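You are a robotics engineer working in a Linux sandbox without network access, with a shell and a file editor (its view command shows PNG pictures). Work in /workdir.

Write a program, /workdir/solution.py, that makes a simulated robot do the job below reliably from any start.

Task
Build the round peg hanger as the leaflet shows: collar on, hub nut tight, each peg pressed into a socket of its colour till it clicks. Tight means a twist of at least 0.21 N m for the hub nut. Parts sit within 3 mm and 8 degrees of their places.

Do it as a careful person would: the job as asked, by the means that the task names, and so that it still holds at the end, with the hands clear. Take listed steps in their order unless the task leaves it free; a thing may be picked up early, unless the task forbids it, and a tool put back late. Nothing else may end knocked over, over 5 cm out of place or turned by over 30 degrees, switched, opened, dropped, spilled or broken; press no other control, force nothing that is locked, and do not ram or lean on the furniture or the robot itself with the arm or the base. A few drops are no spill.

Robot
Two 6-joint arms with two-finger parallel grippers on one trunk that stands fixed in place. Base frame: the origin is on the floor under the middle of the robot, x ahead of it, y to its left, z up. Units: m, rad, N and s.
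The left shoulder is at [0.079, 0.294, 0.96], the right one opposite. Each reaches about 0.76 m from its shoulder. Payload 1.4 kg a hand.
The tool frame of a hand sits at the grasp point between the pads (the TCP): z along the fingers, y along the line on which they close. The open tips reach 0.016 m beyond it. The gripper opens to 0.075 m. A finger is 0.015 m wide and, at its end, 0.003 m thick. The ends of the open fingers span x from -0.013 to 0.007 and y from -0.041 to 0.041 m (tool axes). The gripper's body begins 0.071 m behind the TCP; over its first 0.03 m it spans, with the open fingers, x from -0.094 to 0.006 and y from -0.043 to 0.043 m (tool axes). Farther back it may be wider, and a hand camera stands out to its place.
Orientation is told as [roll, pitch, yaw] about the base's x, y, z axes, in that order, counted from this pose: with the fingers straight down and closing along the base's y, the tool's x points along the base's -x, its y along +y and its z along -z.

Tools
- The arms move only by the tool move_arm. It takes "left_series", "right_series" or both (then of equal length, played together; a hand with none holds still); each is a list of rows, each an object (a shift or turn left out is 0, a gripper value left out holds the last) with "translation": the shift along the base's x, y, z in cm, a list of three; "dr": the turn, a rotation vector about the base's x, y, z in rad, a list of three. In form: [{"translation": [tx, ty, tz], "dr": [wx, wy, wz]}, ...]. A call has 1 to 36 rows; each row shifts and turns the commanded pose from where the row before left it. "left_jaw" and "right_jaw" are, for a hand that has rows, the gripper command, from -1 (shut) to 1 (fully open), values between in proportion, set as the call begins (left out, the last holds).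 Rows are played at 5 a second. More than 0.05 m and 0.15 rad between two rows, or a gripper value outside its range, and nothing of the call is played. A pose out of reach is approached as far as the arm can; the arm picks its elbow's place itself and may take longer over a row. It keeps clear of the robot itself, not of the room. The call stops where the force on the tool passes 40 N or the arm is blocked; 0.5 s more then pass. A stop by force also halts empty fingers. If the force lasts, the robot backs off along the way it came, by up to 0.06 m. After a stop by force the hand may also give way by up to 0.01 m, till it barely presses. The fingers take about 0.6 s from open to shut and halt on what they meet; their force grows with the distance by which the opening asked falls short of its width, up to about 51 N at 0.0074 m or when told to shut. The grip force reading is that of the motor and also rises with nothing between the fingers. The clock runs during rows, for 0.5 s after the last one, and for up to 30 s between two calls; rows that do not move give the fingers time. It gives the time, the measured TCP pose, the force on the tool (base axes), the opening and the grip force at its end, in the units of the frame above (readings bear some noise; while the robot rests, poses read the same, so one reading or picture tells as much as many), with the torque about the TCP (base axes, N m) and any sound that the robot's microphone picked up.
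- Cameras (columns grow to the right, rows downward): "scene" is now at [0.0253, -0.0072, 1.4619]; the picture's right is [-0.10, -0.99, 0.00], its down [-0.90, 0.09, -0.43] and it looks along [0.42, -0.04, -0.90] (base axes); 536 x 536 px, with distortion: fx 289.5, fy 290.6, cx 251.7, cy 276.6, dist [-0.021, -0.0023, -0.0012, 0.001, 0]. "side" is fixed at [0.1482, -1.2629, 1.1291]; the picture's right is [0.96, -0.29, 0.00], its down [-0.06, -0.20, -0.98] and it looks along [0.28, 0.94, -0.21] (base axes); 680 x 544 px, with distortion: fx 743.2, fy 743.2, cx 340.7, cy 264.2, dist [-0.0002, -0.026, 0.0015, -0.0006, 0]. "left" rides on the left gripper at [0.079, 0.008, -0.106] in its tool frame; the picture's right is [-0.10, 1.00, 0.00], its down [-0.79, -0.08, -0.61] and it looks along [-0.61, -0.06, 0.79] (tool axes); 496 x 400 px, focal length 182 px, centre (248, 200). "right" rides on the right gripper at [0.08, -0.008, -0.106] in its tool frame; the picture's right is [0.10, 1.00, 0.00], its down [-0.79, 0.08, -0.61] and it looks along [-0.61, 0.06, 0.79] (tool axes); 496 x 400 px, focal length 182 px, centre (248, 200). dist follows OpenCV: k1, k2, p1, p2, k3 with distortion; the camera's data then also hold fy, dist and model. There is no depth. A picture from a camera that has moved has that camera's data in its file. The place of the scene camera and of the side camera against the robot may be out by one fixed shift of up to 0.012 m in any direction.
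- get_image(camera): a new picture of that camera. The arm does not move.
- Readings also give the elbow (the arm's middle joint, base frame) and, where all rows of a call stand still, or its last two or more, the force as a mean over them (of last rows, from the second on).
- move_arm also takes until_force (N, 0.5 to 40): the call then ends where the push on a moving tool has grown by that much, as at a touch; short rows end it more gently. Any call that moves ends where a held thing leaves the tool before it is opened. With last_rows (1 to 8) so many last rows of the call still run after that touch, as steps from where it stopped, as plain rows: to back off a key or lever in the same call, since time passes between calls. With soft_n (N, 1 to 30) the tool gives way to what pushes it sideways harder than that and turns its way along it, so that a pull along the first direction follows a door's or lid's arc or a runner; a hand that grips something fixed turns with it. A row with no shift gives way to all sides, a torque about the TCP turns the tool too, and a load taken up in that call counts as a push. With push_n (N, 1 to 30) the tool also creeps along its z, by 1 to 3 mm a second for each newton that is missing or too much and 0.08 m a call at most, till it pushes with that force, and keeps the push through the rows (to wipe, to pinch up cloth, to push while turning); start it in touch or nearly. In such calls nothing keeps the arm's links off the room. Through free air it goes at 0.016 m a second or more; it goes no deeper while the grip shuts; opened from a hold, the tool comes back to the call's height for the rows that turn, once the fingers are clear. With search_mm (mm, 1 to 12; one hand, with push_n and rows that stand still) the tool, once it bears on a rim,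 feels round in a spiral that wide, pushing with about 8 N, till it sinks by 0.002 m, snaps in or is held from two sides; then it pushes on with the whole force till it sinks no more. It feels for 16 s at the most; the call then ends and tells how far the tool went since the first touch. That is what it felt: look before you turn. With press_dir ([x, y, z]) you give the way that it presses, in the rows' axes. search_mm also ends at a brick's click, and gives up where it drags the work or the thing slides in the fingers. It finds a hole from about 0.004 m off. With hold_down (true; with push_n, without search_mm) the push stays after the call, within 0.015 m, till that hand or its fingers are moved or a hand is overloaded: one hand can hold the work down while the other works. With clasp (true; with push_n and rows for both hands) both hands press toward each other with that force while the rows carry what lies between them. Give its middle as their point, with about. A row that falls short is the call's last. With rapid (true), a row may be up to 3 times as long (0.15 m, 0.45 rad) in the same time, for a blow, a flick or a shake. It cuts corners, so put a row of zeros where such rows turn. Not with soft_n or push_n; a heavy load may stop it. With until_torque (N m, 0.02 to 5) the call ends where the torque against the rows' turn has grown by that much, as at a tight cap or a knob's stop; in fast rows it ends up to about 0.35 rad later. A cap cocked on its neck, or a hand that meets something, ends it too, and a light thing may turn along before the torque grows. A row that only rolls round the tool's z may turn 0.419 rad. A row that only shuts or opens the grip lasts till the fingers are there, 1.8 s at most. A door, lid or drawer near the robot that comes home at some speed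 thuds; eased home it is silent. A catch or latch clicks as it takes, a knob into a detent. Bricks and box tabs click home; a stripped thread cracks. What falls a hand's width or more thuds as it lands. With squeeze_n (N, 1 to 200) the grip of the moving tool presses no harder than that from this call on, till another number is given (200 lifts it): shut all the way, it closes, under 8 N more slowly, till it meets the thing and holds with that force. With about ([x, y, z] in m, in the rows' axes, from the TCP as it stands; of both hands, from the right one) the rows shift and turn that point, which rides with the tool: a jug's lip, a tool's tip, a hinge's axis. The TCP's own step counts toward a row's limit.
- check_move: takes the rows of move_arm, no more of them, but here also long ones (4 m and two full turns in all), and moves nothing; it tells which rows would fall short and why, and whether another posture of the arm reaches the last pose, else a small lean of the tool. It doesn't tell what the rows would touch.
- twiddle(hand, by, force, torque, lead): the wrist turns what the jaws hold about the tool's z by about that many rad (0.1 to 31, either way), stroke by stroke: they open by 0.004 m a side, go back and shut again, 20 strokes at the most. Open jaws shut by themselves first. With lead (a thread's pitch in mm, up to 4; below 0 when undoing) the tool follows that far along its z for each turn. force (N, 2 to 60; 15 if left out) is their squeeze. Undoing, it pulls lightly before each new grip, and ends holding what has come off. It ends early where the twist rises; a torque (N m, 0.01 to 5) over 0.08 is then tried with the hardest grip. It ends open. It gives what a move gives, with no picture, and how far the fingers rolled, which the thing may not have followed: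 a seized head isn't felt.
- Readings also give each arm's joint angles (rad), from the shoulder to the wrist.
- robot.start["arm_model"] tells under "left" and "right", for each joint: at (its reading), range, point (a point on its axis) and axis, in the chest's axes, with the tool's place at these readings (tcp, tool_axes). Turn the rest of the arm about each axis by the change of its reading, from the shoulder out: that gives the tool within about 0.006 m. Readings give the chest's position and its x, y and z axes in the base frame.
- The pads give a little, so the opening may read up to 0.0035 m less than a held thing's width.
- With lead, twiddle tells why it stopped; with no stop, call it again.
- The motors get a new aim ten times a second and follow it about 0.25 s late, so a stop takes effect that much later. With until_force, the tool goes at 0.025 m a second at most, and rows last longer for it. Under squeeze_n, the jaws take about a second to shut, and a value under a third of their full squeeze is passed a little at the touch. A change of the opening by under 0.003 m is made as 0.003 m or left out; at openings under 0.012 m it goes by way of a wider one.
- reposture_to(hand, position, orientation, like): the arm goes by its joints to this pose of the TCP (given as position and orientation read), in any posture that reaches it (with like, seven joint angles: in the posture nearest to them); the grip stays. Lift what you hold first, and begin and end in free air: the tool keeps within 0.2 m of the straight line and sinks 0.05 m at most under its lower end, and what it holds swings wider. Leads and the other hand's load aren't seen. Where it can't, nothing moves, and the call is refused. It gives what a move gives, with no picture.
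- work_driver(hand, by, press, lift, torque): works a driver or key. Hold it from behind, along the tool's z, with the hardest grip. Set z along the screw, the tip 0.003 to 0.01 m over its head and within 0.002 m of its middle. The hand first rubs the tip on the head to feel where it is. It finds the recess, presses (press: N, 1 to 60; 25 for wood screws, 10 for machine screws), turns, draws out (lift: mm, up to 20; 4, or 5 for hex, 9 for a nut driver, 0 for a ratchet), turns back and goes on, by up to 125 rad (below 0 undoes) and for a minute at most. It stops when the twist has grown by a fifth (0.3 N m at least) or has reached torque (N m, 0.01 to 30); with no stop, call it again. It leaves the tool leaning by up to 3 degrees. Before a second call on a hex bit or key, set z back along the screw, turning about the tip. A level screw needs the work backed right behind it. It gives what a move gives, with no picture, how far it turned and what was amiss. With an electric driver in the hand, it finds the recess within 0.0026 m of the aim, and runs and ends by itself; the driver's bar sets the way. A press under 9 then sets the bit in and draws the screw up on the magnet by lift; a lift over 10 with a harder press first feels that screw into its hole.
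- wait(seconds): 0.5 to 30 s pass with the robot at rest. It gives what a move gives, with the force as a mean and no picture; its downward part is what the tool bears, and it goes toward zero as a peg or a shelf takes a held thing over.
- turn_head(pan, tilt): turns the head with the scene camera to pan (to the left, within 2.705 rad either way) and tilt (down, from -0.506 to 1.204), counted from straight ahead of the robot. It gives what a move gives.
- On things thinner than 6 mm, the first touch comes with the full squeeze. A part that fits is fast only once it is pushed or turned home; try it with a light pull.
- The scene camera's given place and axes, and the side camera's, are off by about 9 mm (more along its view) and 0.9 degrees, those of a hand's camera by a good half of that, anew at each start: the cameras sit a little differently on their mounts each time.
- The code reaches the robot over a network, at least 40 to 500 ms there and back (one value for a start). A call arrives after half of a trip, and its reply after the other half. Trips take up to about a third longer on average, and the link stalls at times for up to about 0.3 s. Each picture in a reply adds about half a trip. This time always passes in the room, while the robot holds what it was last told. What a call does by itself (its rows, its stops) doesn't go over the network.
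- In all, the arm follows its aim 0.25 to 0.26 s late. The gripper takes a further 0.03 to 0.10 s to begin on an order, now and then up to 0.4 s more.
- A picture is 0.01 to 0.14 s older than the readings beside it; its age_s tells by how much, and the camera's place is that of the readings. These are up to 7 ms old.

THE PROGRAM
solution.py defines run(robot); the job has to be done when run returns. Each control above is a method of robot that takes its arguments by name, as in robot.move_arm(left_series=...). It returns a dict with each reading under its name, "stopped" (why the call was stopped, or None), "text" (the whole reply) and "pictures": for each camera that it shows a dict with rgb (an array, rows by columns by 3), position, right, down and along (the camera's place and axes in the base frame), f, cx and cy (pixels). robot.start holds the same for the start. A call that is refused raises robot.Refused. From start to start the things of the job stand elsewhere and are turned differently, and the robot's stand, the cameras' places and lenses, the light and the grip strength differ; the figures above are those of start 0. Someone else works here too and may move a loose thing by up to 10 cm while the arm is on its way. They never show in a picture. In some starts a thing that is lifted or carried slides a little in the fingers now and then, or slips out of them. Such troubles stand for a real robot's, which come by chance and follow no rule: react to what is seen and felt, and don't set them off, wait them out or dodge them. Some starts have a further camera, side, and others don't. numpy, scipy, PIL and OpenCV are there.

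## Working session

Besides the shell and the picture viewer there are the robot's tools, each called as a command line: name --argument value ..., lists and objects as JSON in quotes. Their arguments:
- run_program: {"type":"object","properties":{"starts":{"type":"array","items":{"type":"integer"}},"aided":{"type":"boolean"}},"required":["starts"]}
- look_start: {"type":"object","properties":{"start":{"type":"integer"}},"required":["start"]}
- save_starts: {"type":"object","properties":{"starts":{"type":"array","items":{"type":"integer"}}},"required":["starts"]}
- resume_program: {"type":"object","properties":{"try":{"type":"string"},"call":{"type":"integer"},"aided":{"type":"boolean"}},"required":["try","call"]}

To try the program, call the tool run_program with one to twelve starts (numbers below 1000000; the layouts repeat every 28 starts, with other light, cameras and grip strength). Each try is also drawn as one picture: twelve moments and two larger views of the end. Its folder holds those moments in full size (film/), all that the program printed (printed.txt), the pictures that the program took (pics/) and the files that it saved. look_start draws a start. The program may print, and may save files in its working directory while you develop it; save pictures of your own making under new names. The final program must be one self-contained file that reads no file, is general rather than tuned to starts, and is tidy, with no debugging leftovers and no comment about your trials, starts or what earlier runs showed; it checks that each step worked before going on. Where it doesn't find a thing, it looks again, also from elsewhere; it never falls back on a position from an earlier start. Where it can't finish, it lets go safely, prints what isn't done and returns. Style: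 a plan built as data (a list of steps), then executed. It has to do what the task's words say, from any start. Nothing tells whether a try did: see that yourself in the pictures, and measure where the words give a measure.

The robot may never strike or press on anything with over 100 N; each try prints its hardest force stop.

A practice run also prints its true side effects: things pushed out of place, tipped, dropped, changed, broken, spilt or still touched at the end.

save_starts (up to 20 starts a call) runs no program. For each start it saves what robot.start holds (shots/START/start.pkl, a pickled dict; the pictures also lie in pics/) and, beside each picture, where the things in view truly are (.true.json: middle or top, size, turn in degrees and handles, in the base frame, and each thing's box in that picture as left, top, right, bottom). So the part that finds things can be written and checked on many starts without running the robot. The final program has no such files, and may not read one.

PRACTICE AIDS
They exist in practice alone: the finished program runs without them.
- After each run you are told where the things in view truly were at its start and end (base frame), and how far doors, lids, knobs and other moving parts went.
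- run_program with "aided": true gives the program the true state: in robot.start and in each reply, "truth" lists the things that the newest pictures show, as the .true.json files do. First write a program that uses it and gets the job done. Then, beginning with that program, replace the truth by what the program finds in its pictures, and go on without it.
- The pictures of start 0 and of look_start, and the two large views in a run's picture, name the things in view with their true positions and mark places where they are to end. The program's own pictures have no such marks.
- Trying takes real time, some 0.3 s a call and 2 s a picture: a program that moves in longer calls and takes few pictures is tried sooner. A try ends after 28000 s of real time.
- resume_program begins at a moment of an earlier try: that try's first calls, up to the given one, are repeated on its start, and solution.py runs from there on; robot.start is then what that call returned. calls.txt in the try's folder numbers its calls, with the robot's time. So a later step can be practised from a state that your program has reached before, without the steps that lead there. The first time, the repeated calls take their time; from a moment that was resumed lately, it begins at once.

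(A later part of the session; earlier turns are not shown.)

```bash
cd /workdir && cat src/8_job.py
```

```text
# ---------------------------------------------------------------- the job

Place = namedtuple('Place', 'on pose sunk seat')
Way = namedtuple('Way', 'cost arm part spin hold place')
NO_WAY, cost_of = Way(np.inf, None, None, None, None, None), attrgetter('cost')
PRESSES, LIGHT_PRESS = (14.0, 20.0, 26.0, 31.0), 3.0
# Heights over the mouth of a hole: to line up at, at which its edge has caught a part, and at which the part has gone in.
HOVER, CAUGHT, ENTERED = 0.004, -0.0005, -0.003
# A part that touches down this high over the mouth has slid down between the fingers.
EARLY = 0.005
# How far off a hole still catches a part, and the height over its seat that counts as home.
FUNNEL, HOME = 0.0018, 0.0024
DESCENT = 0.017
PRESS_RAMP = np.array([0.35, 0.55, 0.7, 0.85, 1, 1, 1, 1, 0.5, 0])
FREE_SPOTS = grid([-0.1, 0, 0.1], [-0.17, 0.17], [0])
# The twist that the wrist reads while the nut runs free, and how much more is asked of it.
IDLE_TWIST, TIGHT_TWIST, SLIP_TWIST = 0.10, 0.38, 0.28
# The nut is turned by its upper part, so that the fingertips stay off the collar.
TURNING_GRIP_Z = 0.013
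# The loose wheel creeps under the strokes. They guide it back to the mat's middle, a little toward the distance that suits the arms.
EASY_X = 0.42


class Job(Station):
    def __init__(self, robot):
        super().__init__(robot)
        self.least_press, self.entered = 0, None

    # -------- choosing

    def seats(self, kind):
        taken = [part.seat for part in self.work.parts]
        return [Place('wheel', pose, True, i) for i, (name, pose) in enumerate(SEATS) if name == kind and i not in taken]

    def ways(self, parts, places):
        """For each part (rows) and each place (columns), the easiest way to bring it there."""
        shape, ways = parts[0].shape, {}
        for arm in self.arms:
            held = self.held(arm)
            holds, awkward = (inv(held.pose)[None], 0) if held else holds_of(shape)
            taking = [(np.zeros((1, 1)), np.eye(4)[None, None]) if part is held else
                      Room(self.work, part).best_spins(arm, shape, [self.work.where(part)], holds, watched=not part.sunk)
                      for part in parts if part is held or not isinstance(part.on, Arm)]
            usable = np.flatnonzero(np.min([cost[0] for cost, _ in taking] + [np.full(len(holds), np.inf)], axis=0) < np.inf)
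            if not len(usable):
                continue
            room = Room(self.work, parts[0] if len(parts) == 1 else None)
            force = PRESSES[-2] if isinstance(shape, Peg) and places[0].on == 'wheel' else 0
            putting, turns = room.best_spins(arm, shape, [self.work.frame(p.on) @ p.pose for p in places], holds[usable], force)
            for (i, part), (j, place) in itertools.product(enumerate(parts), enumerate(places)):
                cost, spins = taking[i]
                total = (cost[0] + awkward)[usable] + putting[j] + 0.3 * (arm is not self.active)
                k = total.argmin()
                way = Way(total[k], arm, part, spins[0, usable[k]], holds[usable[k]], place._replace(pose=place.pose @ turns[j, k]))
                ways[i, j] = min(way, ways.get((i, j), way), key=cost_of)
        return [[ways.get((i, j), NO_WAY) for j in range(len(places))] for i in range(len(parts))]

    def stops(self, part):
        """Free places on the bench for a part."""
        room, shape = Room(self.work, part), part.shape
        spots = sorted(FREE_SPOTS, key=lambda spot: -room.gaps(apply(self.work.bench, disc(0.03, 0.01, 0.03, *spot[:2])))[0].min())
        places = [Place('bench', up(gap) @ at_rest(shape, R, spot), False, None) for spot in spots[:3] for R in shape.laid_in
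                  for gap in (0, 0.003, 0.007)[:3 if isinstance(part.on, Arm) else 1]]
        if isinstance(shape, Peg) and not part.askew():
            standing = [other.pose[:3, 3] for other in self.work.parts if other.on == 'bench']
            places += [Place('bench', hole, True, None) for hole in RACK_HOLES if all(norm(hole[:3, 3] - p) > 0.02 for p in standing)]
        return places

    def detour(self, part, seats):
        """The easiest way to a place where a part can be taken anew, so that it then gets to a seat."""
        was, best = (part.on, part.pose, part.sunk), NO_WAY
        for way in sorted(self.ways([part], self.stops(part))[0], key=cost_of):
            if way.cost < best.cost:
                part.put(*way.place)
                onward = min(other.cost for other in self.ways([part], seats)[0])
                best = min(best, way._replace(cost=way.cost + onward + 2), key=cost_of)
        part.put(*was)
        return best

    def choose(self, kind):
        """The next part of a kind and its way. One that is under way or loose comes first, and far seats before near ones."""
        parts, seats = [part for part in self.work.parts if part.kind == kind and not part.done], self.seats(kind)
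        parts = [part for part in parts if part.seat is not None or not part.sunk][:1] or parts
        if parts[0].seat is not None:
            seats = [Place('wheel', SEATS[parts[0].seat][1], True, parts[0].seat)]
        ways = self.ways(parts, seats)
        pairs = zip(*linear_sum_assignment([[min(way.cost, 99) for way in row] for row in ways]))
        i, j = max(pairs, key=lambda pair: seats[pair[1]].pose[0, 3] + 0.03 * (ways[pair[0]][pair[1]].arm is self.active))
        way = ways[i][j]
        if (way.cost > 7 or parts[i].askew()) and parts[i].seat is None:
            detour = self.detour(parts[i], seats if len(parts) == 1 else [seats[j]])
            way = detour if detour.cost < way.cost + 99 * parts[i].askew() else way
        if way.cost == np.inf:
            raise Trouble('no hand can bring the %s part to its seat' % kind)
        note('way', kind, way.arm.hand, 'cost %.1f' % way.cost, way.part.pose[:3, 3] * 1000, 'to', way.place.on, way.place.seat, 'tilt %.0f' % np.degrees(lean(way.hold @ DOWN)), 'hold', way.hold[:3, 3] * 1000)  # DEV
        return way

    # -------- handling

    def keep_track(self, arm, part):
        """Looks from a hand, follows a loose part if it has shifted a little, and tells whether it is still there."""
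        self.sights = [self.look(arm)]
        fit, pose = Guess(1, part.pose) if part.sunk or self.sights[0].hides(part) else self.sights[0].follow(part)
        note('again fit %.2f' % fit, (pose - part.pose)[:3, 3] * 1000) if not part.sunk else 0  # DEV
        if fit > POOR_FIT:
            part.pose = pose
        return fit > POOR_FIT

    def take(self, arm, part, hold):
        """Comes down on a part, shuts the fingers on it and notes how they hold it."""
        def goal(gap):
            T = self.work.where(part) @ hold
            toward = np.array([0, 0, 1]) - T[2, 1] * T[:3, 1]
            return shift(gap * toward / norm(toward)) @ T
        self.aimed_at = goal(0)
        self.fly(arm, self.raised(arm, goal(0.025)), part.shape.opening)
        for gap in (0.025, 0.002):
            if not self.keep_track(arm, part):
                part.put(None)
                raise Trouble('the %s part is no longer where it was' % part.kind)
            arm.travel([goal(gap)], step=DESCENT)
        arm.settle(goal(0), np.zeros(3))
        with suppress(Trouble):
            arm.grip()
        if not (arm.in_step and part.shape.widths[0] < arm.width < part.shape.widths[1]):
            note('grip', 'width %.1f' % (arm.width * 1000))  # DEV
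            part.put(None)
            raise Trouble('the fingers missed the %s part' % part.kind)
        self.keep_track(arm, part)
        out = untwist(inv(arm.tool()) @ goal(0))
        note('grip', 'width %.1f' % (arm.width * 1000), out * 1000)  # DEV
        held = twist(out * [1, 0, 1, 0, 1, 0]) @ inv(hold)
        if part.sunk:
            held[:3, 3] = (inv(arm.tool()) @ self.work.where(part))[:3, 3]
        part.put(arm, held)
        part.pushed = False

    def goal(self, part, place, gap):
        """The tool's pose that puts a held part this high over its place."""
        return up(gap) @ self.work.frame(place.on) @ place.pose @ inv(part.pose)

    def at_mouth(self, part, place, offset):
        """The tool's pose that puts the tip of a held part this far off the mouth of its place."""
        return shift(offset) @ self.goal(part, place, part.shape.entry(place.pose))

    def off_mouth(self, arm, part, place):
        """How far a picture puts the tip of a held part off the mouth of its place."""
        self.sights = [self.look(arm)]
        offset = -arm.miss(self.at_mouth(part, place, np.zeros(3)), part.tip())
        note('off', offset * 1000, 'lean', self.work.where(part)[:2, 2] * 57.3)  # DEV
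        return offset

    def touch_down(self, arm, part, place):
        """Lines a held part up and lowers it on to the mouth. The shoulder alone does that, since it goes truest."""
        arm.travel([self.at_mouth(part, place, HOVER * arm.slant(part.tip())[0])], step=0.005)
        for tries in range(6):
            offset, (shifts, turns) = self.off_mouth(arm, part, place), arm.slant(part.tip())
            if (norm(offset - offset[2] * shifts) < 0.0008 + 0.0002 * tries and offset[2] < 2 * HOVER) or tries == 5:
                break
            arm.nudge(self.at_mouth(part, place, shifts * np.clip(offset[2], HOVER - 0.001, HOVER + 0.0015)), part.tip())
        aims = arm.led(arm.q - np.outer(np.linspace(0, max(offset[2], 0) + 0.0025, 5)[1:], turns))
        bearing = arm.give(arm.q, arm.light_force(0.0045, part.tip()), part.tip())
        arm.play(np.vstack([aims, aims[-1] + bearing / 2, aims[-1] + bearing]))
        return self.off_mouth(arm, part, place)

    def wiggle(self, arm, part, place, radius, depth):
        """Rubs the tip of a held part lightly round the mouth, in a spiral out and back."""
        k = np.arange(19)
        offsets = apply(rz(1.15 * k), [radius, 0, 0]) * ramp(np.minimum(k + 1, 17 - k), 0, 6)[:, None] + [0, 0, depth - 0.001]
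        note('wiggle')  # DEV
        arm.press(self.at_mouth(part, place, offsets), arm.light_force(np.where(k < 18, 0.003, 0.0055), part.tip()), part.tip())
        return self.off_mouth(arm, part, place)

    def push(self, arm, part, place, high):
        """Pushes a part home from this high over its place, harder each time till a peg clicks. Tells whether it got there."""
        entry, clicks = part.shape.entry(place.pose), part.shape.clicks and place.on == 'wheel'
        gaps = np.arange(high - 0.003, 0.001, -0.004)
        self.entered = place if high < entry + ENTERED else None
        for force in PRESSES[self.least_press:] if clicks else (LIGHT_PRESS,):
            try:
                arm.press(self.goal(part, place, np.r_[gaps, 0 * PRESS_RAMP]), np.r_[0 * gaps, force * PRESS_RAMP], part.tip())
            except Trouble:
                if 'snap' not in arm.heard:
                    raise
            note('press', force, arm.heard, arm.reply[arm.hand + '_wrist_force'])  # DEV
            if 'snap' in arm.heard:
                self.least_press = max(PRESSES.index(force) - 1, 0) if clicks else 0
                return True
            *across, depth = self.off_mouth(arm, part, place)
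            high, gaps = entry + depth, gaps[:0]
            self.entered = place if -2 * HOME < high < entry + 1.5 * CAUGHT and norm(across) < 0.009 else None
            note('pressed', np.r_[across, high] * 1000)  # DEV
            if not self.entered:
                return False
        return norm(across) < 0.005 and (abs(high) < HOME if clicks else depth < ENTERED)

    def feel_in(self, arm, part, place, tries):
        """Sets the tip of a held part on the mouth of its place, rubs it in if need be, and pushes. Tells whether it went in."""
        for _ in range(3):
            *across, depth = self.touch_down(arm, part, place)
            if depth > EARLY:
                part.pose = inv(arm.tool()) @ up(-depth) @ self.work.where(part)
                return False
            if norm(across) < FUNNEL or depth < CAUGHT:
                break
        if part.shape.clicks and place.on == 'wheel':
            if depth > CAUGHT and (tries or norm(across) > FUNNEL):
                *across, depth = self.wiggle(arm, part, place, 0.005 + 0.0005 * tries, depth)
        else:
            for radius in (0.005, 0.0065):
                if depth > ENTERED:
                    *across, depth = self.wiggle(arm, part, place, radius + 0.001 * tries, depth)
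            if depth > ENTERED:
                return False
        return norm(across) < 0.007 and self.push(arm, part, place, part.shape.entry(place.pose) + depth)

    def hold_over(self, arm, part, place):
        """Brings a held part a little over its place, and looks. One that had gone in must come free without lifting the wheel."""
        arm.travel([self.at_mouth(part, place, [0, 0, 0.012])], step=0.005 if self.entered else DESCENT)
        sight = self.look(arm)
        note('lifted', '%.2f' % (sight.support(1) / (self.sights[0].support(1) + 1e-9))) if self.entered else 0  # DEV
        if self.entered and (sight.support(1) < 0.75 * self.sights[0].support(1)
                             or arm.miss(self.at_mouth(part, place, np.zeros(3)), part.tip())[2] > 0):
            raise Trouble('the %s part sticks half way' % part.kind)
        self.entered = None
        return sight

    def set_in(self, arm, part, place):
        """Gets a held part into a place. If it misses, it tries again as though the part had turned a little between the fingers."""
        sight = self.hold_over(arm, part, place)
        for tries, turned in enumerate((0, 0, 0.05, -0.05, 0.1, -0.1)[:3 * part.shape.patience]):
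            same, slid = sight.in_hand(part)
            part.pose = slid.pose if slid.fit > max(same.fit + 0.18, FAIR_FIT) else same.pose
            if lean(inv(same.pose) @ part.pose) > 0.2:
                raise Trouble('the %s part has turned between the fingers' % part.kind)
            part.pose = ry(turned) @ part.pose
            if self.feel_in(arm, part, place, tries):
                part.pushed = True
                return
            sight = self.hold_over(arm, part, place)
            part.pose = ry(-turned) @ part.pose
        part.doubts += 1
        raise Trouble('the %s part does not go in' % part.kind)

    def bring(self, arm, part, place):
        """Lifts a held part, carries it to a place and sets it in or down."""
        self.aimed_at = self.goal(part, place, 0)
        arm.travel([up(0.02) @ arm.tool()], step=0.01)
        self.fly(arm, self.raised(arm, self.aimed_at))
        self.look(arm)
        if place.sunk:
            return self.set_in(arm, part, place)
        arm.travel([self.goal(part, place, 0.015)], step=DESCENT)
        self.look(arm)
        arm.travel([self.goal(part, place, -0.001)], step=0.004)

    def release(self, arm, part, place):
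        """Lets a part go at a place and lifts the hand clear of it."""
        part.put(*place if place.sunk else [None])
        part.done, part.doubts = place.seat is not None and 'snap' in arm.heard, 0
        part.trail = [place] * place.sunk
        self.entered, self.sights = None, []
        arm.let_go(part.shape.opening)
        arm.travel([up(0.03) @ arm.tool()], step=0.02)

    def check(self, part):
        """Looks whether a part is in its hole, how high it stands there, and so whether it is home."""
        spot = (inv(self.work.bench) @ self.work.where(part))[:3, 3]
        self.sights = [self.look_toward(spot, 0.1, self.arms, self.sights)]
        home = part.pose if part.seat is None else SEATS[part.seat][1]
        fit, pose = self.sights[0].in_hole(part, np.arange(min(home[2, 3], SNUG_Z), home[2, 3] + part.shape.entry(home) + 0.001, 0.002))
        note('seat', part.kind, part.seat, 'high %.1f' % ((pose - home)[2, 3] * 1000), 'fit %.2f' % fit)  # DEV
        # An empty socket of a strong colour looks a little like its peg.
        if fit < (FAIR_FIT if part.kind in COLOURS[1:] else POOR_FIT):
            part.put(None)
        elif part.seat is not None:
            part.pose[2, 3] = pose[2, 3]
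            part.done = part.pushed and pose[2, 3] < home[2, 3] + HOME * (2.5 if part.shape.clicks else 1)

    def locate(self, part):
        """Makes sure where a part is. A lost one is first sought in the holes that it was carried from and to."""
        if part.seat is not None and not part.done:
            self.check(part)
        while part.on is None and part.trail:
            part.put(*part.trail.pop())
            self.check(part)
        if part.on is None:
            self.find(part)

    # -------- the steps of the plan

    def mount(self, kind, count):
        """Brings parts of a kind to their seats till so many are home."""
        parts = [part for part in self.work.parts if part.kind == kind]
        for _ in range(5):
            for part in parts:
                self.locate(part)
            if sum(part.done for part in parts) >= count:
                return
            _, arm, part, spin, hold, place = self.choose(kind)
            begun, high = part.seat is not None, part.pose[2, 3] - place.pose[2, 3]
            part.trail = [end for end in (Place(part.on, part.pose, part.sunk, part.seat), place) if end.sunk]
            if part.on is not arm:
                part.pose = part.pose @ spin
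                place = place._replace(pose=up(-high) @ part.pose) if begun else place
                self.take(arm, part, hold)
            if not begun:
                self.bring(arm, part, place)
            elif self.push(arm, part, place, high):
                part.pushed = True
            else:
                self.set_in(arm, part, place)
            self.release(arm, part, place)
            if part.done:  # DEV
                fit, pose = self.look(arm).in_hole(part, SOCKET_Z + np.arange(0, 0.011, 0.002))  # DEV
                note('seat', part.kind, part.seat, 'high %.1f' % ((pose[2, 3] - SOCKET_Z) * 1000), 'fit %.2f' % fit)  # DEV
        raise Trouble('the %s part does not get to its seat' % kind)

    def longest_stroke(self, nut):
        """The arm and hold that turn the nut farthest in one go, with the first and last heading of that stroke."""
        room, hub, choices = Room(self.work, nut), self.work.where(nut)[:3, 3], []
        for arm, tilt in itertools.product(self.arms, np.radians(np.arange(0, 46, 5))):
            out = hub - arm_base(arm.hand)
            headings = np.arctan2(out[1], out[0]) + spread(1.7, 0.1)
            hold = hold_at(TURNING_GRIP_Z, 0, tilt, nut.shape.pads[0])
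            fine = room.cost(arm, shift(hub) @ rz(headings) @ hold, nut.shape.opening, PRESSES[0], rise=0) < 1.5
            runs = [list(run) for ok, run in itertools.groupby(range(len(fine)), fine.__getitem__) if ok]
            choices += [(len(run) - 30 * abs(tilt - nut.shape.easy_tilt) + (arm is self.active), arm, hold, headings[run[-1]], headings[run[0]])
                        for run in runs if len(run) > 6]
        if not choices:
            raise Trouble('no hand can turn the nut')
        return max(choices, key=lambda choice: choice[0])[1:]

    def tighten(self):
        """Screws the nut down stroke by stroke. The hand bears down, which keeps the wheel from turning along."""
        nut = next(part for part in self.work.parts if part.kind == 'nut')
        arm, hold, first, last = self.longest_stroke(nut)
        note('strokes', arm.hand, first, last, np.degrees(lean(hold @ DOWN)))  # DEV
        axis, home = inv(hold)[:3, 3], self.work.bench[:3, 3] + [np.clip(0.2 * (EASY_X - self.work.bench[0, 3]), -0.01, 0.01), 0, 0]

        def at(headings, sink=0.0):
            return shift(self.work.where(nut)[:3, 3]) @ up(-sink * THREAD_PITCH / (2 * np.pi)) @ rz(headings) @ hold

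        def sweep(start, end):
            return np.linspace(start, end, int(abs(end - start) / 0.13) + 2)[1:]
        self.aimed_at = at(first)
        self.fly(arm, self.raised(arm, at(first)), nut.shape.opening)
        for gap in (0.025, 0.002):
            self.look(arm)
            arm.travel([up(gap) @ at(first)], step=DESCENT)
        heading = first
        for _ in range(60):
            sight = self.look(arm, nut)
            if sight.support(2) > 0.3:
                nut.pose = sight.poses[2]
            free = (nut.pose[2, 3] - SNUG_Z - 0.0004) / THREAD_PITCH * 2 * np.pi
            arm.settle(at(heading), axis)
            arm.grip()
            note('stroke', 'z %.2f' % (nut.pose[2, 3] * 1000), 'width %.1f' % (arm.width * 1000))  # DEV
            if not nut.shape.widths[0] < arm.width < nut.shape.widths[1]:
                raise Trouble('the fingers missed the nut')
            start, twists = heading, [0.0]
            if free > 0.3:
                headings = sweep(start, max(start - free, last))
                back = np.clip(home - self.work.where(nut)[:3, 3], -0.002, 0.002) * [1, 1, 0]
                arm.press(shift(np.outer((start - headings) / (first - last), back)) @ at(headings, start - headings), 5.0, axis)
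                heading = headings[-1]
                note('free', heading, arm.twist_felt())  # DEV
            for heading in sweep(heading, last) if free <= 0.3 else ():
                arm.press([at(heading, start - heading)], 8 + 12 * np.clip(twists[-1], 0, 0.5), axis)
                twists.append(arm.twist_felt() - IDLE_TWIST)
                note('turn %.2f twist %.2f' % (heading, twists[-1]))  # DEV
                if min(twists[-2:]) > TIGHT_TWIST or min(twists[-4:]) > SLIP_TWIST:
                    self.glance(arm)  # DEV
                    arm.let_go(nut.shape.opening)
                    self.look(arm, nut)  # DEV
                    arm.travel([up(0.03) @ arm.tool()], step=0.02)
                    self.look_from_above()
                    return
            arm.let_go(nut.shape.opening)
            arm.glide(arm.motors(at(sweep(heading, first), start - heading))[0])
            nut.pose = up((heading - start) * THREAD_PITCH / (2 * np.pi)) @ nut.pose
            heading = first
        raise Trouble('the nut does not get tight')

    def recover(self):
        """Gets the working hand clear after a trouble, and notes what it has lost."""
        arm = self.active
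        if arm is None:
            return
        if self.aimed_at is not None:
            arm.failed_at.append(self.aimed_at)
        part = self.held(arm)
        if part and self.entered and arm.width > part.shape.widths[0]:
            arm.travel([self.at_mouth(part, self.entered, [0, 0, 2 * ENTERED])], step=0.004)
            self.release(arm, part, self.entered)
        elif part:
            arm.grip()
            if arm.width < part.shape.widths[0]:
                part.put(None)
                self.sights = []
        if not self.held(arm):
            arm.let_go(max(arm.opening, Ring.opening))
        self.entered = None
        self.rise(arm)

    def give_up(self):
        """Lays down what a hand still holds, and gets the hands clear."""
        self.recover()
        for arm in self.arms:
            part = self.held(arm)
            if part:
                way = min(self.ways([part], self.stops(part))[0], key=cost_of)
                if way.cost < np.inf:
                    self.bring(arm, part, way.place)
                    self.release(arm, part, way.place)
        self.park()
```

```bash
cd /workdir && cat src/1_geometry.py src/2_shapes.py
```

```text
"""Builds the round peg hanger: collar on, hub nut tight, each peg clicked into a socket of its colour.

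The head camera finds the work. A hand's camera then lays a model of the kit over its picture, which tells
where the fingers, the wheel and the part truly are before every grip and every fit.
"""
import copy
import itertools
from collections import namedtuple
from contextlib import suppress
from functools import partial
from operator import attrgetter

import cv2
import numpy as np
from numpy.linalg import inv, norm
from scipy.optimize import linear_sum_assignment
from scipy.spatial import cKDTree
from scipy.spatial.transform import Rotation


class Trouble(Exception):
    """Something did not go as it should."""


# ---------------------------------------------------------------- poses

def shift(p):
    T = np.tile(np.eye(4), np.shape(p)[:-1] + (1, 1))
    T[..., :3, 3] = p
    return T


def up(z):
    return shift(np.multiply.outer(z, [0, 0, 1]))


def turn(axis, angle):
    i, j = (axis + 1) % 3, (axis + 2) % 3
    T = np.tile(np.eye(4), np.shape(angle) + (1, 1))
    T[..., i, i] = T[..., j, j] = np.cos(angle)
    T[..., j, i], T[..., i, j] = np.sin(angle), -np.sin(angle)
    return T


rx, ry, rz = (partial(turn, axis) for axis in range(3))


def twist(x):
    """The pose with the shift x[:3] and the rotation vector x[3:]."""
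    x = np.asarray(x, float)
    T = shift(x[..., :3])
    T[..., :3, :3] = Rotation.from_rotvec(x[..., 3:]).as_matrix()
    return T


def untwist(T):
    return np.r_[T[:3, 3], Rotation.from_matrix(T[:3, :3]).as_rotvec()]


def step_between(A, B):
    """Shift and turn from pose A to pose B, in the base's axes."""
    return np.r_[B[:3, 3] - A[:3, 3], untwist(B @ inv(A))[3:]]


def apply(T, points):
    if np.ndim(points) == 1:
        return T[..., :3, :3] @ points + T[..., :3, 3]
    return points @ T[..., :3, :3].swapaxes(-1, -2) + T[..., None, :3, 3]


def lean(T):
    """The angle between a pose's z and the vertical."""
    return np.arccos(np.clip(T[..., 2, 2], -1, 1))


def grid(*axes):
    return np.stack(np.meshgrid(*axes, indexing='ij'), -1).reshape(-1, len(axes)).astype(float)


def spread(half, step):
    return np.arange(-round(half / step), round(half / step) + 1) * step


def lattice(x, y, z, step):
    return grid(spread(x, step), spread(y, step), spread(z, step))


def circle(count):
    return np.arange(count) * 2 * np.pi / count


# ---------------------------------------------------------------- the arms' kinematics

SIDE = {'left': 1.0, 'right': -1.0}
DOWN = ry(np.pi)
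SHOULDER, UPPER_ARM, FOREARM, FOREARM_BEND, WRIST = 0.02, 0.264, np.hypot(0.245, 0.06), np.arctan2(0.06, 0.245), 0.074
FLANGE = DOWN @ shift([0.044, 0, 0.1663])
# For each joint: the way to it from the one before, and its axis.
LINKS = [(np.eye(4), 2), (shift([SHOULDER, 0, 0]), 1), (up(UPPER_ARM) @ ry(-FOREARM_BEND), 1),
         (up(FOREARM) @ ry(FOREARM_BEND - np.pi), 1), (up(-WRIST), 0), (np.eye(4), 2)]
LOW = np.array([-2.58, -1.536, 0.24, -1.536, -1.536, -2.059])
HIGH = np.array([2.58, 2.059, 3.054, 1.536, 1.536, 2.059])


def arm_base(hand):
    return np.array([0.06, 0.3 * SIDE[hand], 0.96])


def joint_frames(hand, q):
    frames = [shift(arm_base(hand))]
    for (link, axis), angle in zip(LINKS, np.moveaxis(q, -1, 0)):
        frames.append(frames[-1] @ link @ turn(axis, angle))
    return frames[1:]


def forward(hand, q):
    return joint_frames(hand, q)[-1] @ FLANGE


def jacobian(hand, q, point):
    """How a point of the tool shifts, and the tool turns, with each joint: one row a joint."""
    frames = joint_frames(hand, q)
    at = apply(frames[-1] @ FLANGE, point)
    return np.stack([np.concatenate([np.cross(T[..., :3, axis], at - T[..., :3, 3]), T[..., :3, axis]], -1)
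                     for T, (_, axis) in zip(frames, LINKS)], -2)


def wrist_angles(M):
    return np.arctan2(M[..., 0, 2], M[..., 2, 2]), np.arcsin(np.clip(-M[..., 1, 2], -1, 1)), np.arctan2(M[..., 1, 0], M[..., 1, 1])


def inverse(hand, T, spare=0.0):
    """Joint angles for tool poses, as near as the arm gets, and the stretch that is left over."""
    W = T @ inv(FLANGE)
    x, y, z = np.moveaxis(W[..., :3, 3] - arm_base(hand), -1, 0)
    swing = np.arctan2(y, x)
    pitch, roll, spin = wrist_angles(rz(-swing) @ W)
    out, high = np.hypot(x, y) - SHOULDER + WRIST * np.sin(pitch), z + WRIST * np.cos(pitch)
    stretch, most = np.hypot(out, high), UPPER_ARM + FOREARM - spare
    cosine = (np.clip(stretch, 0.02, most) ** 2 - UPPER_ARM ** 2 - FOREARM ** 2) / (2 * UPPER_ARM * FOREARM)
    elbow = np.arccos(np.minimum(cosine, 1))
    lift = np.arctan2(out, high) - np.arctan2(FOREARM * np.sin(elbow), UPPER_ARM + FOREARM * cosine)
    elbow = elbow + FOREARM_BEND
    return np.stack([swing, lift, elbow, pitch + np.pi - lift - elbow, roll, spin], -1), most - stretch


def read_pose(reply, hand):
    roll, pitch, yaw = reply[hand + '_orientation']
    return shift(reply[hand + '_position']) @ rz(yaw) @ ry(pitch) @ rx(roll) @ DOWN


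def read_joints(reply, hand):
    """The joint angles that agree best with both their own readings and that of the tool's pose."""
    q = (np.delete(reply[hand + '_joint angles'], 2) - [0, 0, 0, 0, np.pi / 2, 0]) * [-SIDE[hand], 1, 1, 1, SIDE[hand], SIDE[hand]]
    weight = np.repeat([4, 1], 3)
    J = jacobian(hand, q, np.zeros(3)) * weight
    return q + np.linalg.solve(J @ J.T + np.eye(6), J @ (step_between(forward(hand, q), read_pose(reply, hand)) * weight))


# ---------------------------------------------------------------- the kit and the hand, as convex solids

def disc(radius, z0, z1, x=0.0, y=0.0, sides=16):
    rim = np.tile(circle(sides), 2)
    return np.column_stack([x + radius * np.cos(rim), y + radius * np.sin(rim), np.repeat([z0, z1], sides)])


def box(x0, x1, y0, y1, z0, z1):
    return grid([x0, x1], [y0, y1], [z0, z1])


# Both the bench's frame and the wheel's lie on the mat, in the middle of their thing.
MAT_X, MAT_Y, TABLE_Z, RACK_Z = 0.149, 0.379, -0.008, 0.012
HUB_Z, SOCKET_Z, STUD_Z, THREAD_PITCH = 0.012, 0.0155, 0.0435, 0.00125
RING_HEIGHT, STEM, THREAD_START = 0.016, 0.010, 0.035
SNUG_Z = HUB_Z + RING_HEIGHT
RACK_ROWS = (-0.075, 0.005, 0.085)
RACK_HOLES = shift(grid(RACK_ROWS, [-0.332, -0.277, -0.222, 0.222, 0.277, 0.332], [RACK_Z]))
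COLOURS = ('white', 'red', 'yellow', 'blue')
SOCKETS = ([(COLOURS[1 + i % 3], shift(apply(rz(a), [0.128, 0, SOCKET_Z]))) for i, a in enumerate(circle(12))]
           + [('white', shift(apply(rz(a + np.pi / 6), [0.068, 0, SOCKET_Z]))) for a in circle(6)])
# Every place on the wheel, with the kind of part that belongs there.
SEATS = [('collar', up(HUB_Z)), ('nut', up(THREAD_START))] + SOCKETS

BENCH = ([('wood', box(-MAT_X - 0.025, MAT_X + 0.03, -MAT_Y - 0.05, MAT_Y + 0.03, TABLE_Z, TABLE_Z)),
          ('mat', box(-MAT_X, MAT_X, -MAT_Y, MAT_Y, 0, 0))]
         + [('wood', box(x - 0.0118, x + 0.0118, s * 0.2003, s * 0.3537, 0, RACK_Z)) for s in (1, -1) for x in RACK_ROWS])
RIM_PIECE = np.vstack([apply(rz(a), grid([0.1246, 0.132], [0], [0, 0.0102])) for a in circle(36)[:2]])
WHEEL = ([('teal', apply(rz(a), RIM_PIECE)) for a in circle(36)]
         + [('teal', apply(rz(a + np.pi / 6), box(0, 0.128, -0.0031, 0.0031, 0, 0.010))) for a in circle(6)]
         + [('teal', disc(0.0177, 0, HUB_Z, sides=24))]
         + [('teal', disc(0.0089, 0, 0.0145, *T[:2, 3])) for _, T in SOCKETS]
         + [(colour, disc(0.0092, 0.0148, SOCKET_Z, *T[:2, 3])) for colour, T in SOCKETS]
         + [('hole', disc(0.0032, SOCKET_Z, SOCKET_Z, *T[:2, 3], sides=10)) for _, T in SOCKETS])
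STUD = [[('teal', disc(0.004, HUB_Z, 0.026, sides=12))], [('steel', disc(0.004, SNUG_Z, STUD_Z, sides=12))]]

# For keeping clear, things are filled with balls of this radius.
BALL = 0.007
BENCH_BALLS = np.vstack([grid([x - 0.005, x + 0.005], s * np.arange(0.206, 0.35, 0.006), [RACK_Z - BALL])
                         for s in (1, -1) for x in RACK_ROWS])
WHEEL_BALLS = np.vstack([apply(rz(circle(120)), [0.128, 0, 0.004]), grid([0], [0], np.arange(0.005, STUD_Z - 0.004, 0.004))]
                        + [apply(rz(a + np.pi / 6), grid(np.arange(0.006, 0.128, 0.006), [0], [0.003])) for a in circle(6)]
                        + [disc(0.003, SOCKET_Z - BALL, 0, *T[:2, 3], sides=4) for _, T in SOCKETS])


def floor_at(P):
    """The height of the mat or the table under points of the bench."""
    return np.where((np.abs(P[..., 0]) < MAT_X + 0.002) & (np.abs(P[..., 1]) < MAT_Y + 0.002), 0, TABLE_Z)


class Peg:
    """A peg about the seat of its flange. Its stem points down z and its legs spread along y."""
    opening, widths, clicks, patience = 0.036, (0.008, 0.026), True, 2
    pads = np.array([[-0.003, 0, 0], [0.003, 0, 0.012]])
    tip = np.array([0, 0, -STEM])
    spins = rz(circle(2))
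    easy_tilt = np.radians(18)
    core, surround = 0.004, 0.05
    faces = [0, np.pi / 2]
    # Turns in which it may be found, and in which it may be laid down.
    found_in = np.array([rz(a) @ ry(np.pi / 2) @ rz(face) for face in faces for a in circle(36)])
    laid_in = found_in[:36:3]

    def __init__(self, colour):
        size = 1.25 if colour == 'white' else 1.0
        legs = [[(s * 0.0066, 0.033), (s * 0.0098, 0.0045), (s * 0.008, 0.0045), (0, 0.036)] for s in (1, -1)]
        head = [(s * y, z) for s in (1, -1) for y, z in ((0.0036, 0.060), (0.0066, 0.0445), (0.0066, 0.033))]
        slabs = [size * np.array([[x, y, z] for x in (-0.0058, 0.0058) for y, z in side]) for side in legs + [head]]
        pieces = [disc(0.0028, -STEM, 0, sides=10), disc(0.0062, 0, 0.002, sides=12), disc(0.002, 0, 0.035 * size, sides=6)]
        self.material, self.body = colour, [(colour, points) for points in pieces + slabs]
        self.top, self.grip_z, self.middle = 0.060 * size, 0.048 * size, np.array([0, 0, 0.027 * size])
        self.balls = np.vstack([grid([0], [0], np.linspace(-0.004, self.top - 0.005, 14)),
                                grid(np.array([-1, 1]) * (0.0058 * size - 0.0038), [0], [self.top - 0.0051]),
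                                grid([0], [-0.004 * size, 0.004 * size], np.linspace(0.006, 0.02, 3))])

    def solids(self, eye, sunk):
        return self.body[1:] if sunk else self.body

    def entry(self, place):
        """How far above its place the part begins to go in."""
        return STEM

    def leans(self, T):
        """Whether a loose part may be propped on something, so that its tilt is in doubt."""
        return False

    def favour(self, T):
        """How much likelier than others a loose pose is, on the scale of a picture's fit."""
        return -0.1 * abs(T[2, 2])


class Ring:
    """The collar or the nut, about the middle of its underside."""
    opening, widths, clicks, patience = 0.042, (0.022, 0.033), False, 1
    pads = np.array([[0, 0, 0.007], [0, 0, 0.010], [0.002, 0, 0.012]])
    tip = np.zeros(3)
    easy_tilt = np.radians(15)
    core, surround = 0.009, 0.022
    top, grip_z, middle = RING_HEIGHT, 0.011, np.array([0, 0, RING_HEIGHT / 2])
    faces = [0]
    laid_in = np.array([np.eye(4)] + [rz(a) @ ry(np.pi / 2) for a in circle(12)])

    def __init__(self, material, radius, boss):
        self.material, self.boss = material, boss
        self.spins = rz(circle(72 if boss else 36))
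        tilts = (0.45, 0.85, np.pi / 2) + (2.6,) * (boss > 0)
        self.found_in = np.array([np.eye(4)] + [rz(a) @ ry(tilt) for a in circle(12) for tilt in tilts] + [DOWN] * (boss > 0))
        if not boss:
            self.spins = np.vstack([self.spins, self.spins @ up(RING_HEIGHT) @ DOWN])
        self.drums = [(0.009, 0, boss)] * (boss > 0) + [(radius, boss, RING_HEIGHT)]
        self.balls = disc(radius - BALL, BALL, RING_HEIGHT - BALL, sides=8)

    def solids(self, eye, sunk):
        solids = []
        for radius, z0, z1 in self.drums[::1 if eye[2] > self.boss else -1]:
            solids.append((self.material, disc(radius, z0, z1, sides=24)))
            solids += [('face', disc(radius, z, z, sides=24)) for z, shows in ((z0, eye[2] < z0), (z1, eye[2] > z1)) if shows]
        ends = [z for z, shows in ((0, eye[2] < 0), (RING_HEIGHT, eye[2] > RING_HEIGHT)) if shows and not sunk]
        return solids + [('hole', disc(0.0043, z, z, sides=12)) for z in ends]

    def entry(self, place):
        return STUD_Z - place[2, 3]

    def leans(self, T):
        beside_mat = floor_at(apply(T, self.middle)) < floor_at(apply(T, disc(0.018, 0, RING_HEIGHT))).max()
        return bool(beside_mat or 0.25 < abs(T[2, 2]) < 0.9999)

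    def favour(self, T):
        return 0.07 * (T[2, 2] > 0.9999 and not self.leans(T)) - 0.04 * (self.boss > 0 and T[2, 2] < -0.3)


SHAPES = {'collar': Ring('black', 0.015, 0), 'nut': Ring('orange', 0.014, 0.005), **{colour: Peg(colour) for colour in COLOURS}}

# Sections of a finger as its camera sees it: z, front x, back x, thickness. And along its back edge: z, x, thickness.
FINGER = np.array([[15.5, 5.5, 3.5, 0.2], [12, 7, -3.7, 1.4], [2, 7, -12.8, 3.4], [-12, 7, -22.2, 5.6],
                   [-26, 7, -30.1, 11.1], [-40, 7, -41, 17.1], [-54, 7, -55, 22.8], [-60, 7, -85, 23]]) / 1000
FINGER_BACK = np.array([[15.5, -3.4, 0], [12, -7, 0.5], [2, -17, 2], [-12, -30, 5],
                        [-26, -42, 9], [-40, -59, 16], [-50, -94, 23], [-60, -94, 23]]) / 1000
HAND_BODY = [('unknown', box(-0.094, 0.009, -0.08, 0.08, -0.1, -0.050))]
CAMERA = {hand: np.array([0.079, 0.008 * side, -0.106]) for hand, side in SIDE.items()}
BODY_ENDS = np.array([[-0.094, -0.044, -0.16], [0.006, 0.044, -0.061]])
FULL_OPENING = 0.075
# The robot's own base: the corners of its plate, and the columns that bear the arms.
PLATE_ENDS, COLUMN_RADIUS, COLUMN_Z = np.array([[-0.3, -0.434, 0.79], [0.166, 0.434, 0.861]]), 0.07, 1.1
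PLATE = [('unknown', grid(*(PLATE_ENDS + [[0], [0.008]]).T))]


def finger_sections(width):
    """Triangles across each finger, from the tip back."""
    return np.array([[[[x, s * (width / 2 + y), z] for x, y in ((front, thick), (front, -0.001), (back, -0.001))]
                      for z, front, back, thick in FINGER] for s in (1, -1)])


def finger_solids(width):
    return [('hand', np.vstack(cuts[i:i + 2])) for cuts in finger_sections(width) for i in range(len(cuts) - 1)]


def hand_points(hand, width):
    """Points on the outside of the fingers, the gripper's body and the camera."""
    backs = [[[[x, s * (width / 2 + y), z] for y in (0, thick)] for z, x, thick in FINGER_BACK] for s in (1, -1)]
    cuts = np.concatenate([finger_sections(width)[:, :, :2], backs], 2)
    cuts = np.concatenate([cuts, (cuts[:, 1:] + cuts[:, :-1]) / 2], 1).reshape(-1, 4, 3)
    fingers = np.vstack([cuts[:, 1], cuts[:, 2]] + [np.linspace(a, d, int(norm(a - d) / 0.016) + 2) for a, _, _, d in cuts])
    heels = grid([-0.094, -0.085, -0.068], np.outer([-1, 1], width / 2 + np.array([0, 0.012, 0.023])).ravel(), [-0.048])
    body = np.vstack([grid(np.linspace(-0.094, 0.006, 10), spread(0.044, 0.011), [-0.061]), disc(0.043, -0.1, -0.16, -0.054, sides=8)])
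    boom = grid([0.025, 0.04, 0.055], [0], [-0.1])
    camera = CAMERA[hand] + apply(ry(-0.66), lattice(0.0115, 0.0115, 0.0115, 0.0115))
    return np.vstack([fingers, heels, body, boom, camera])
```

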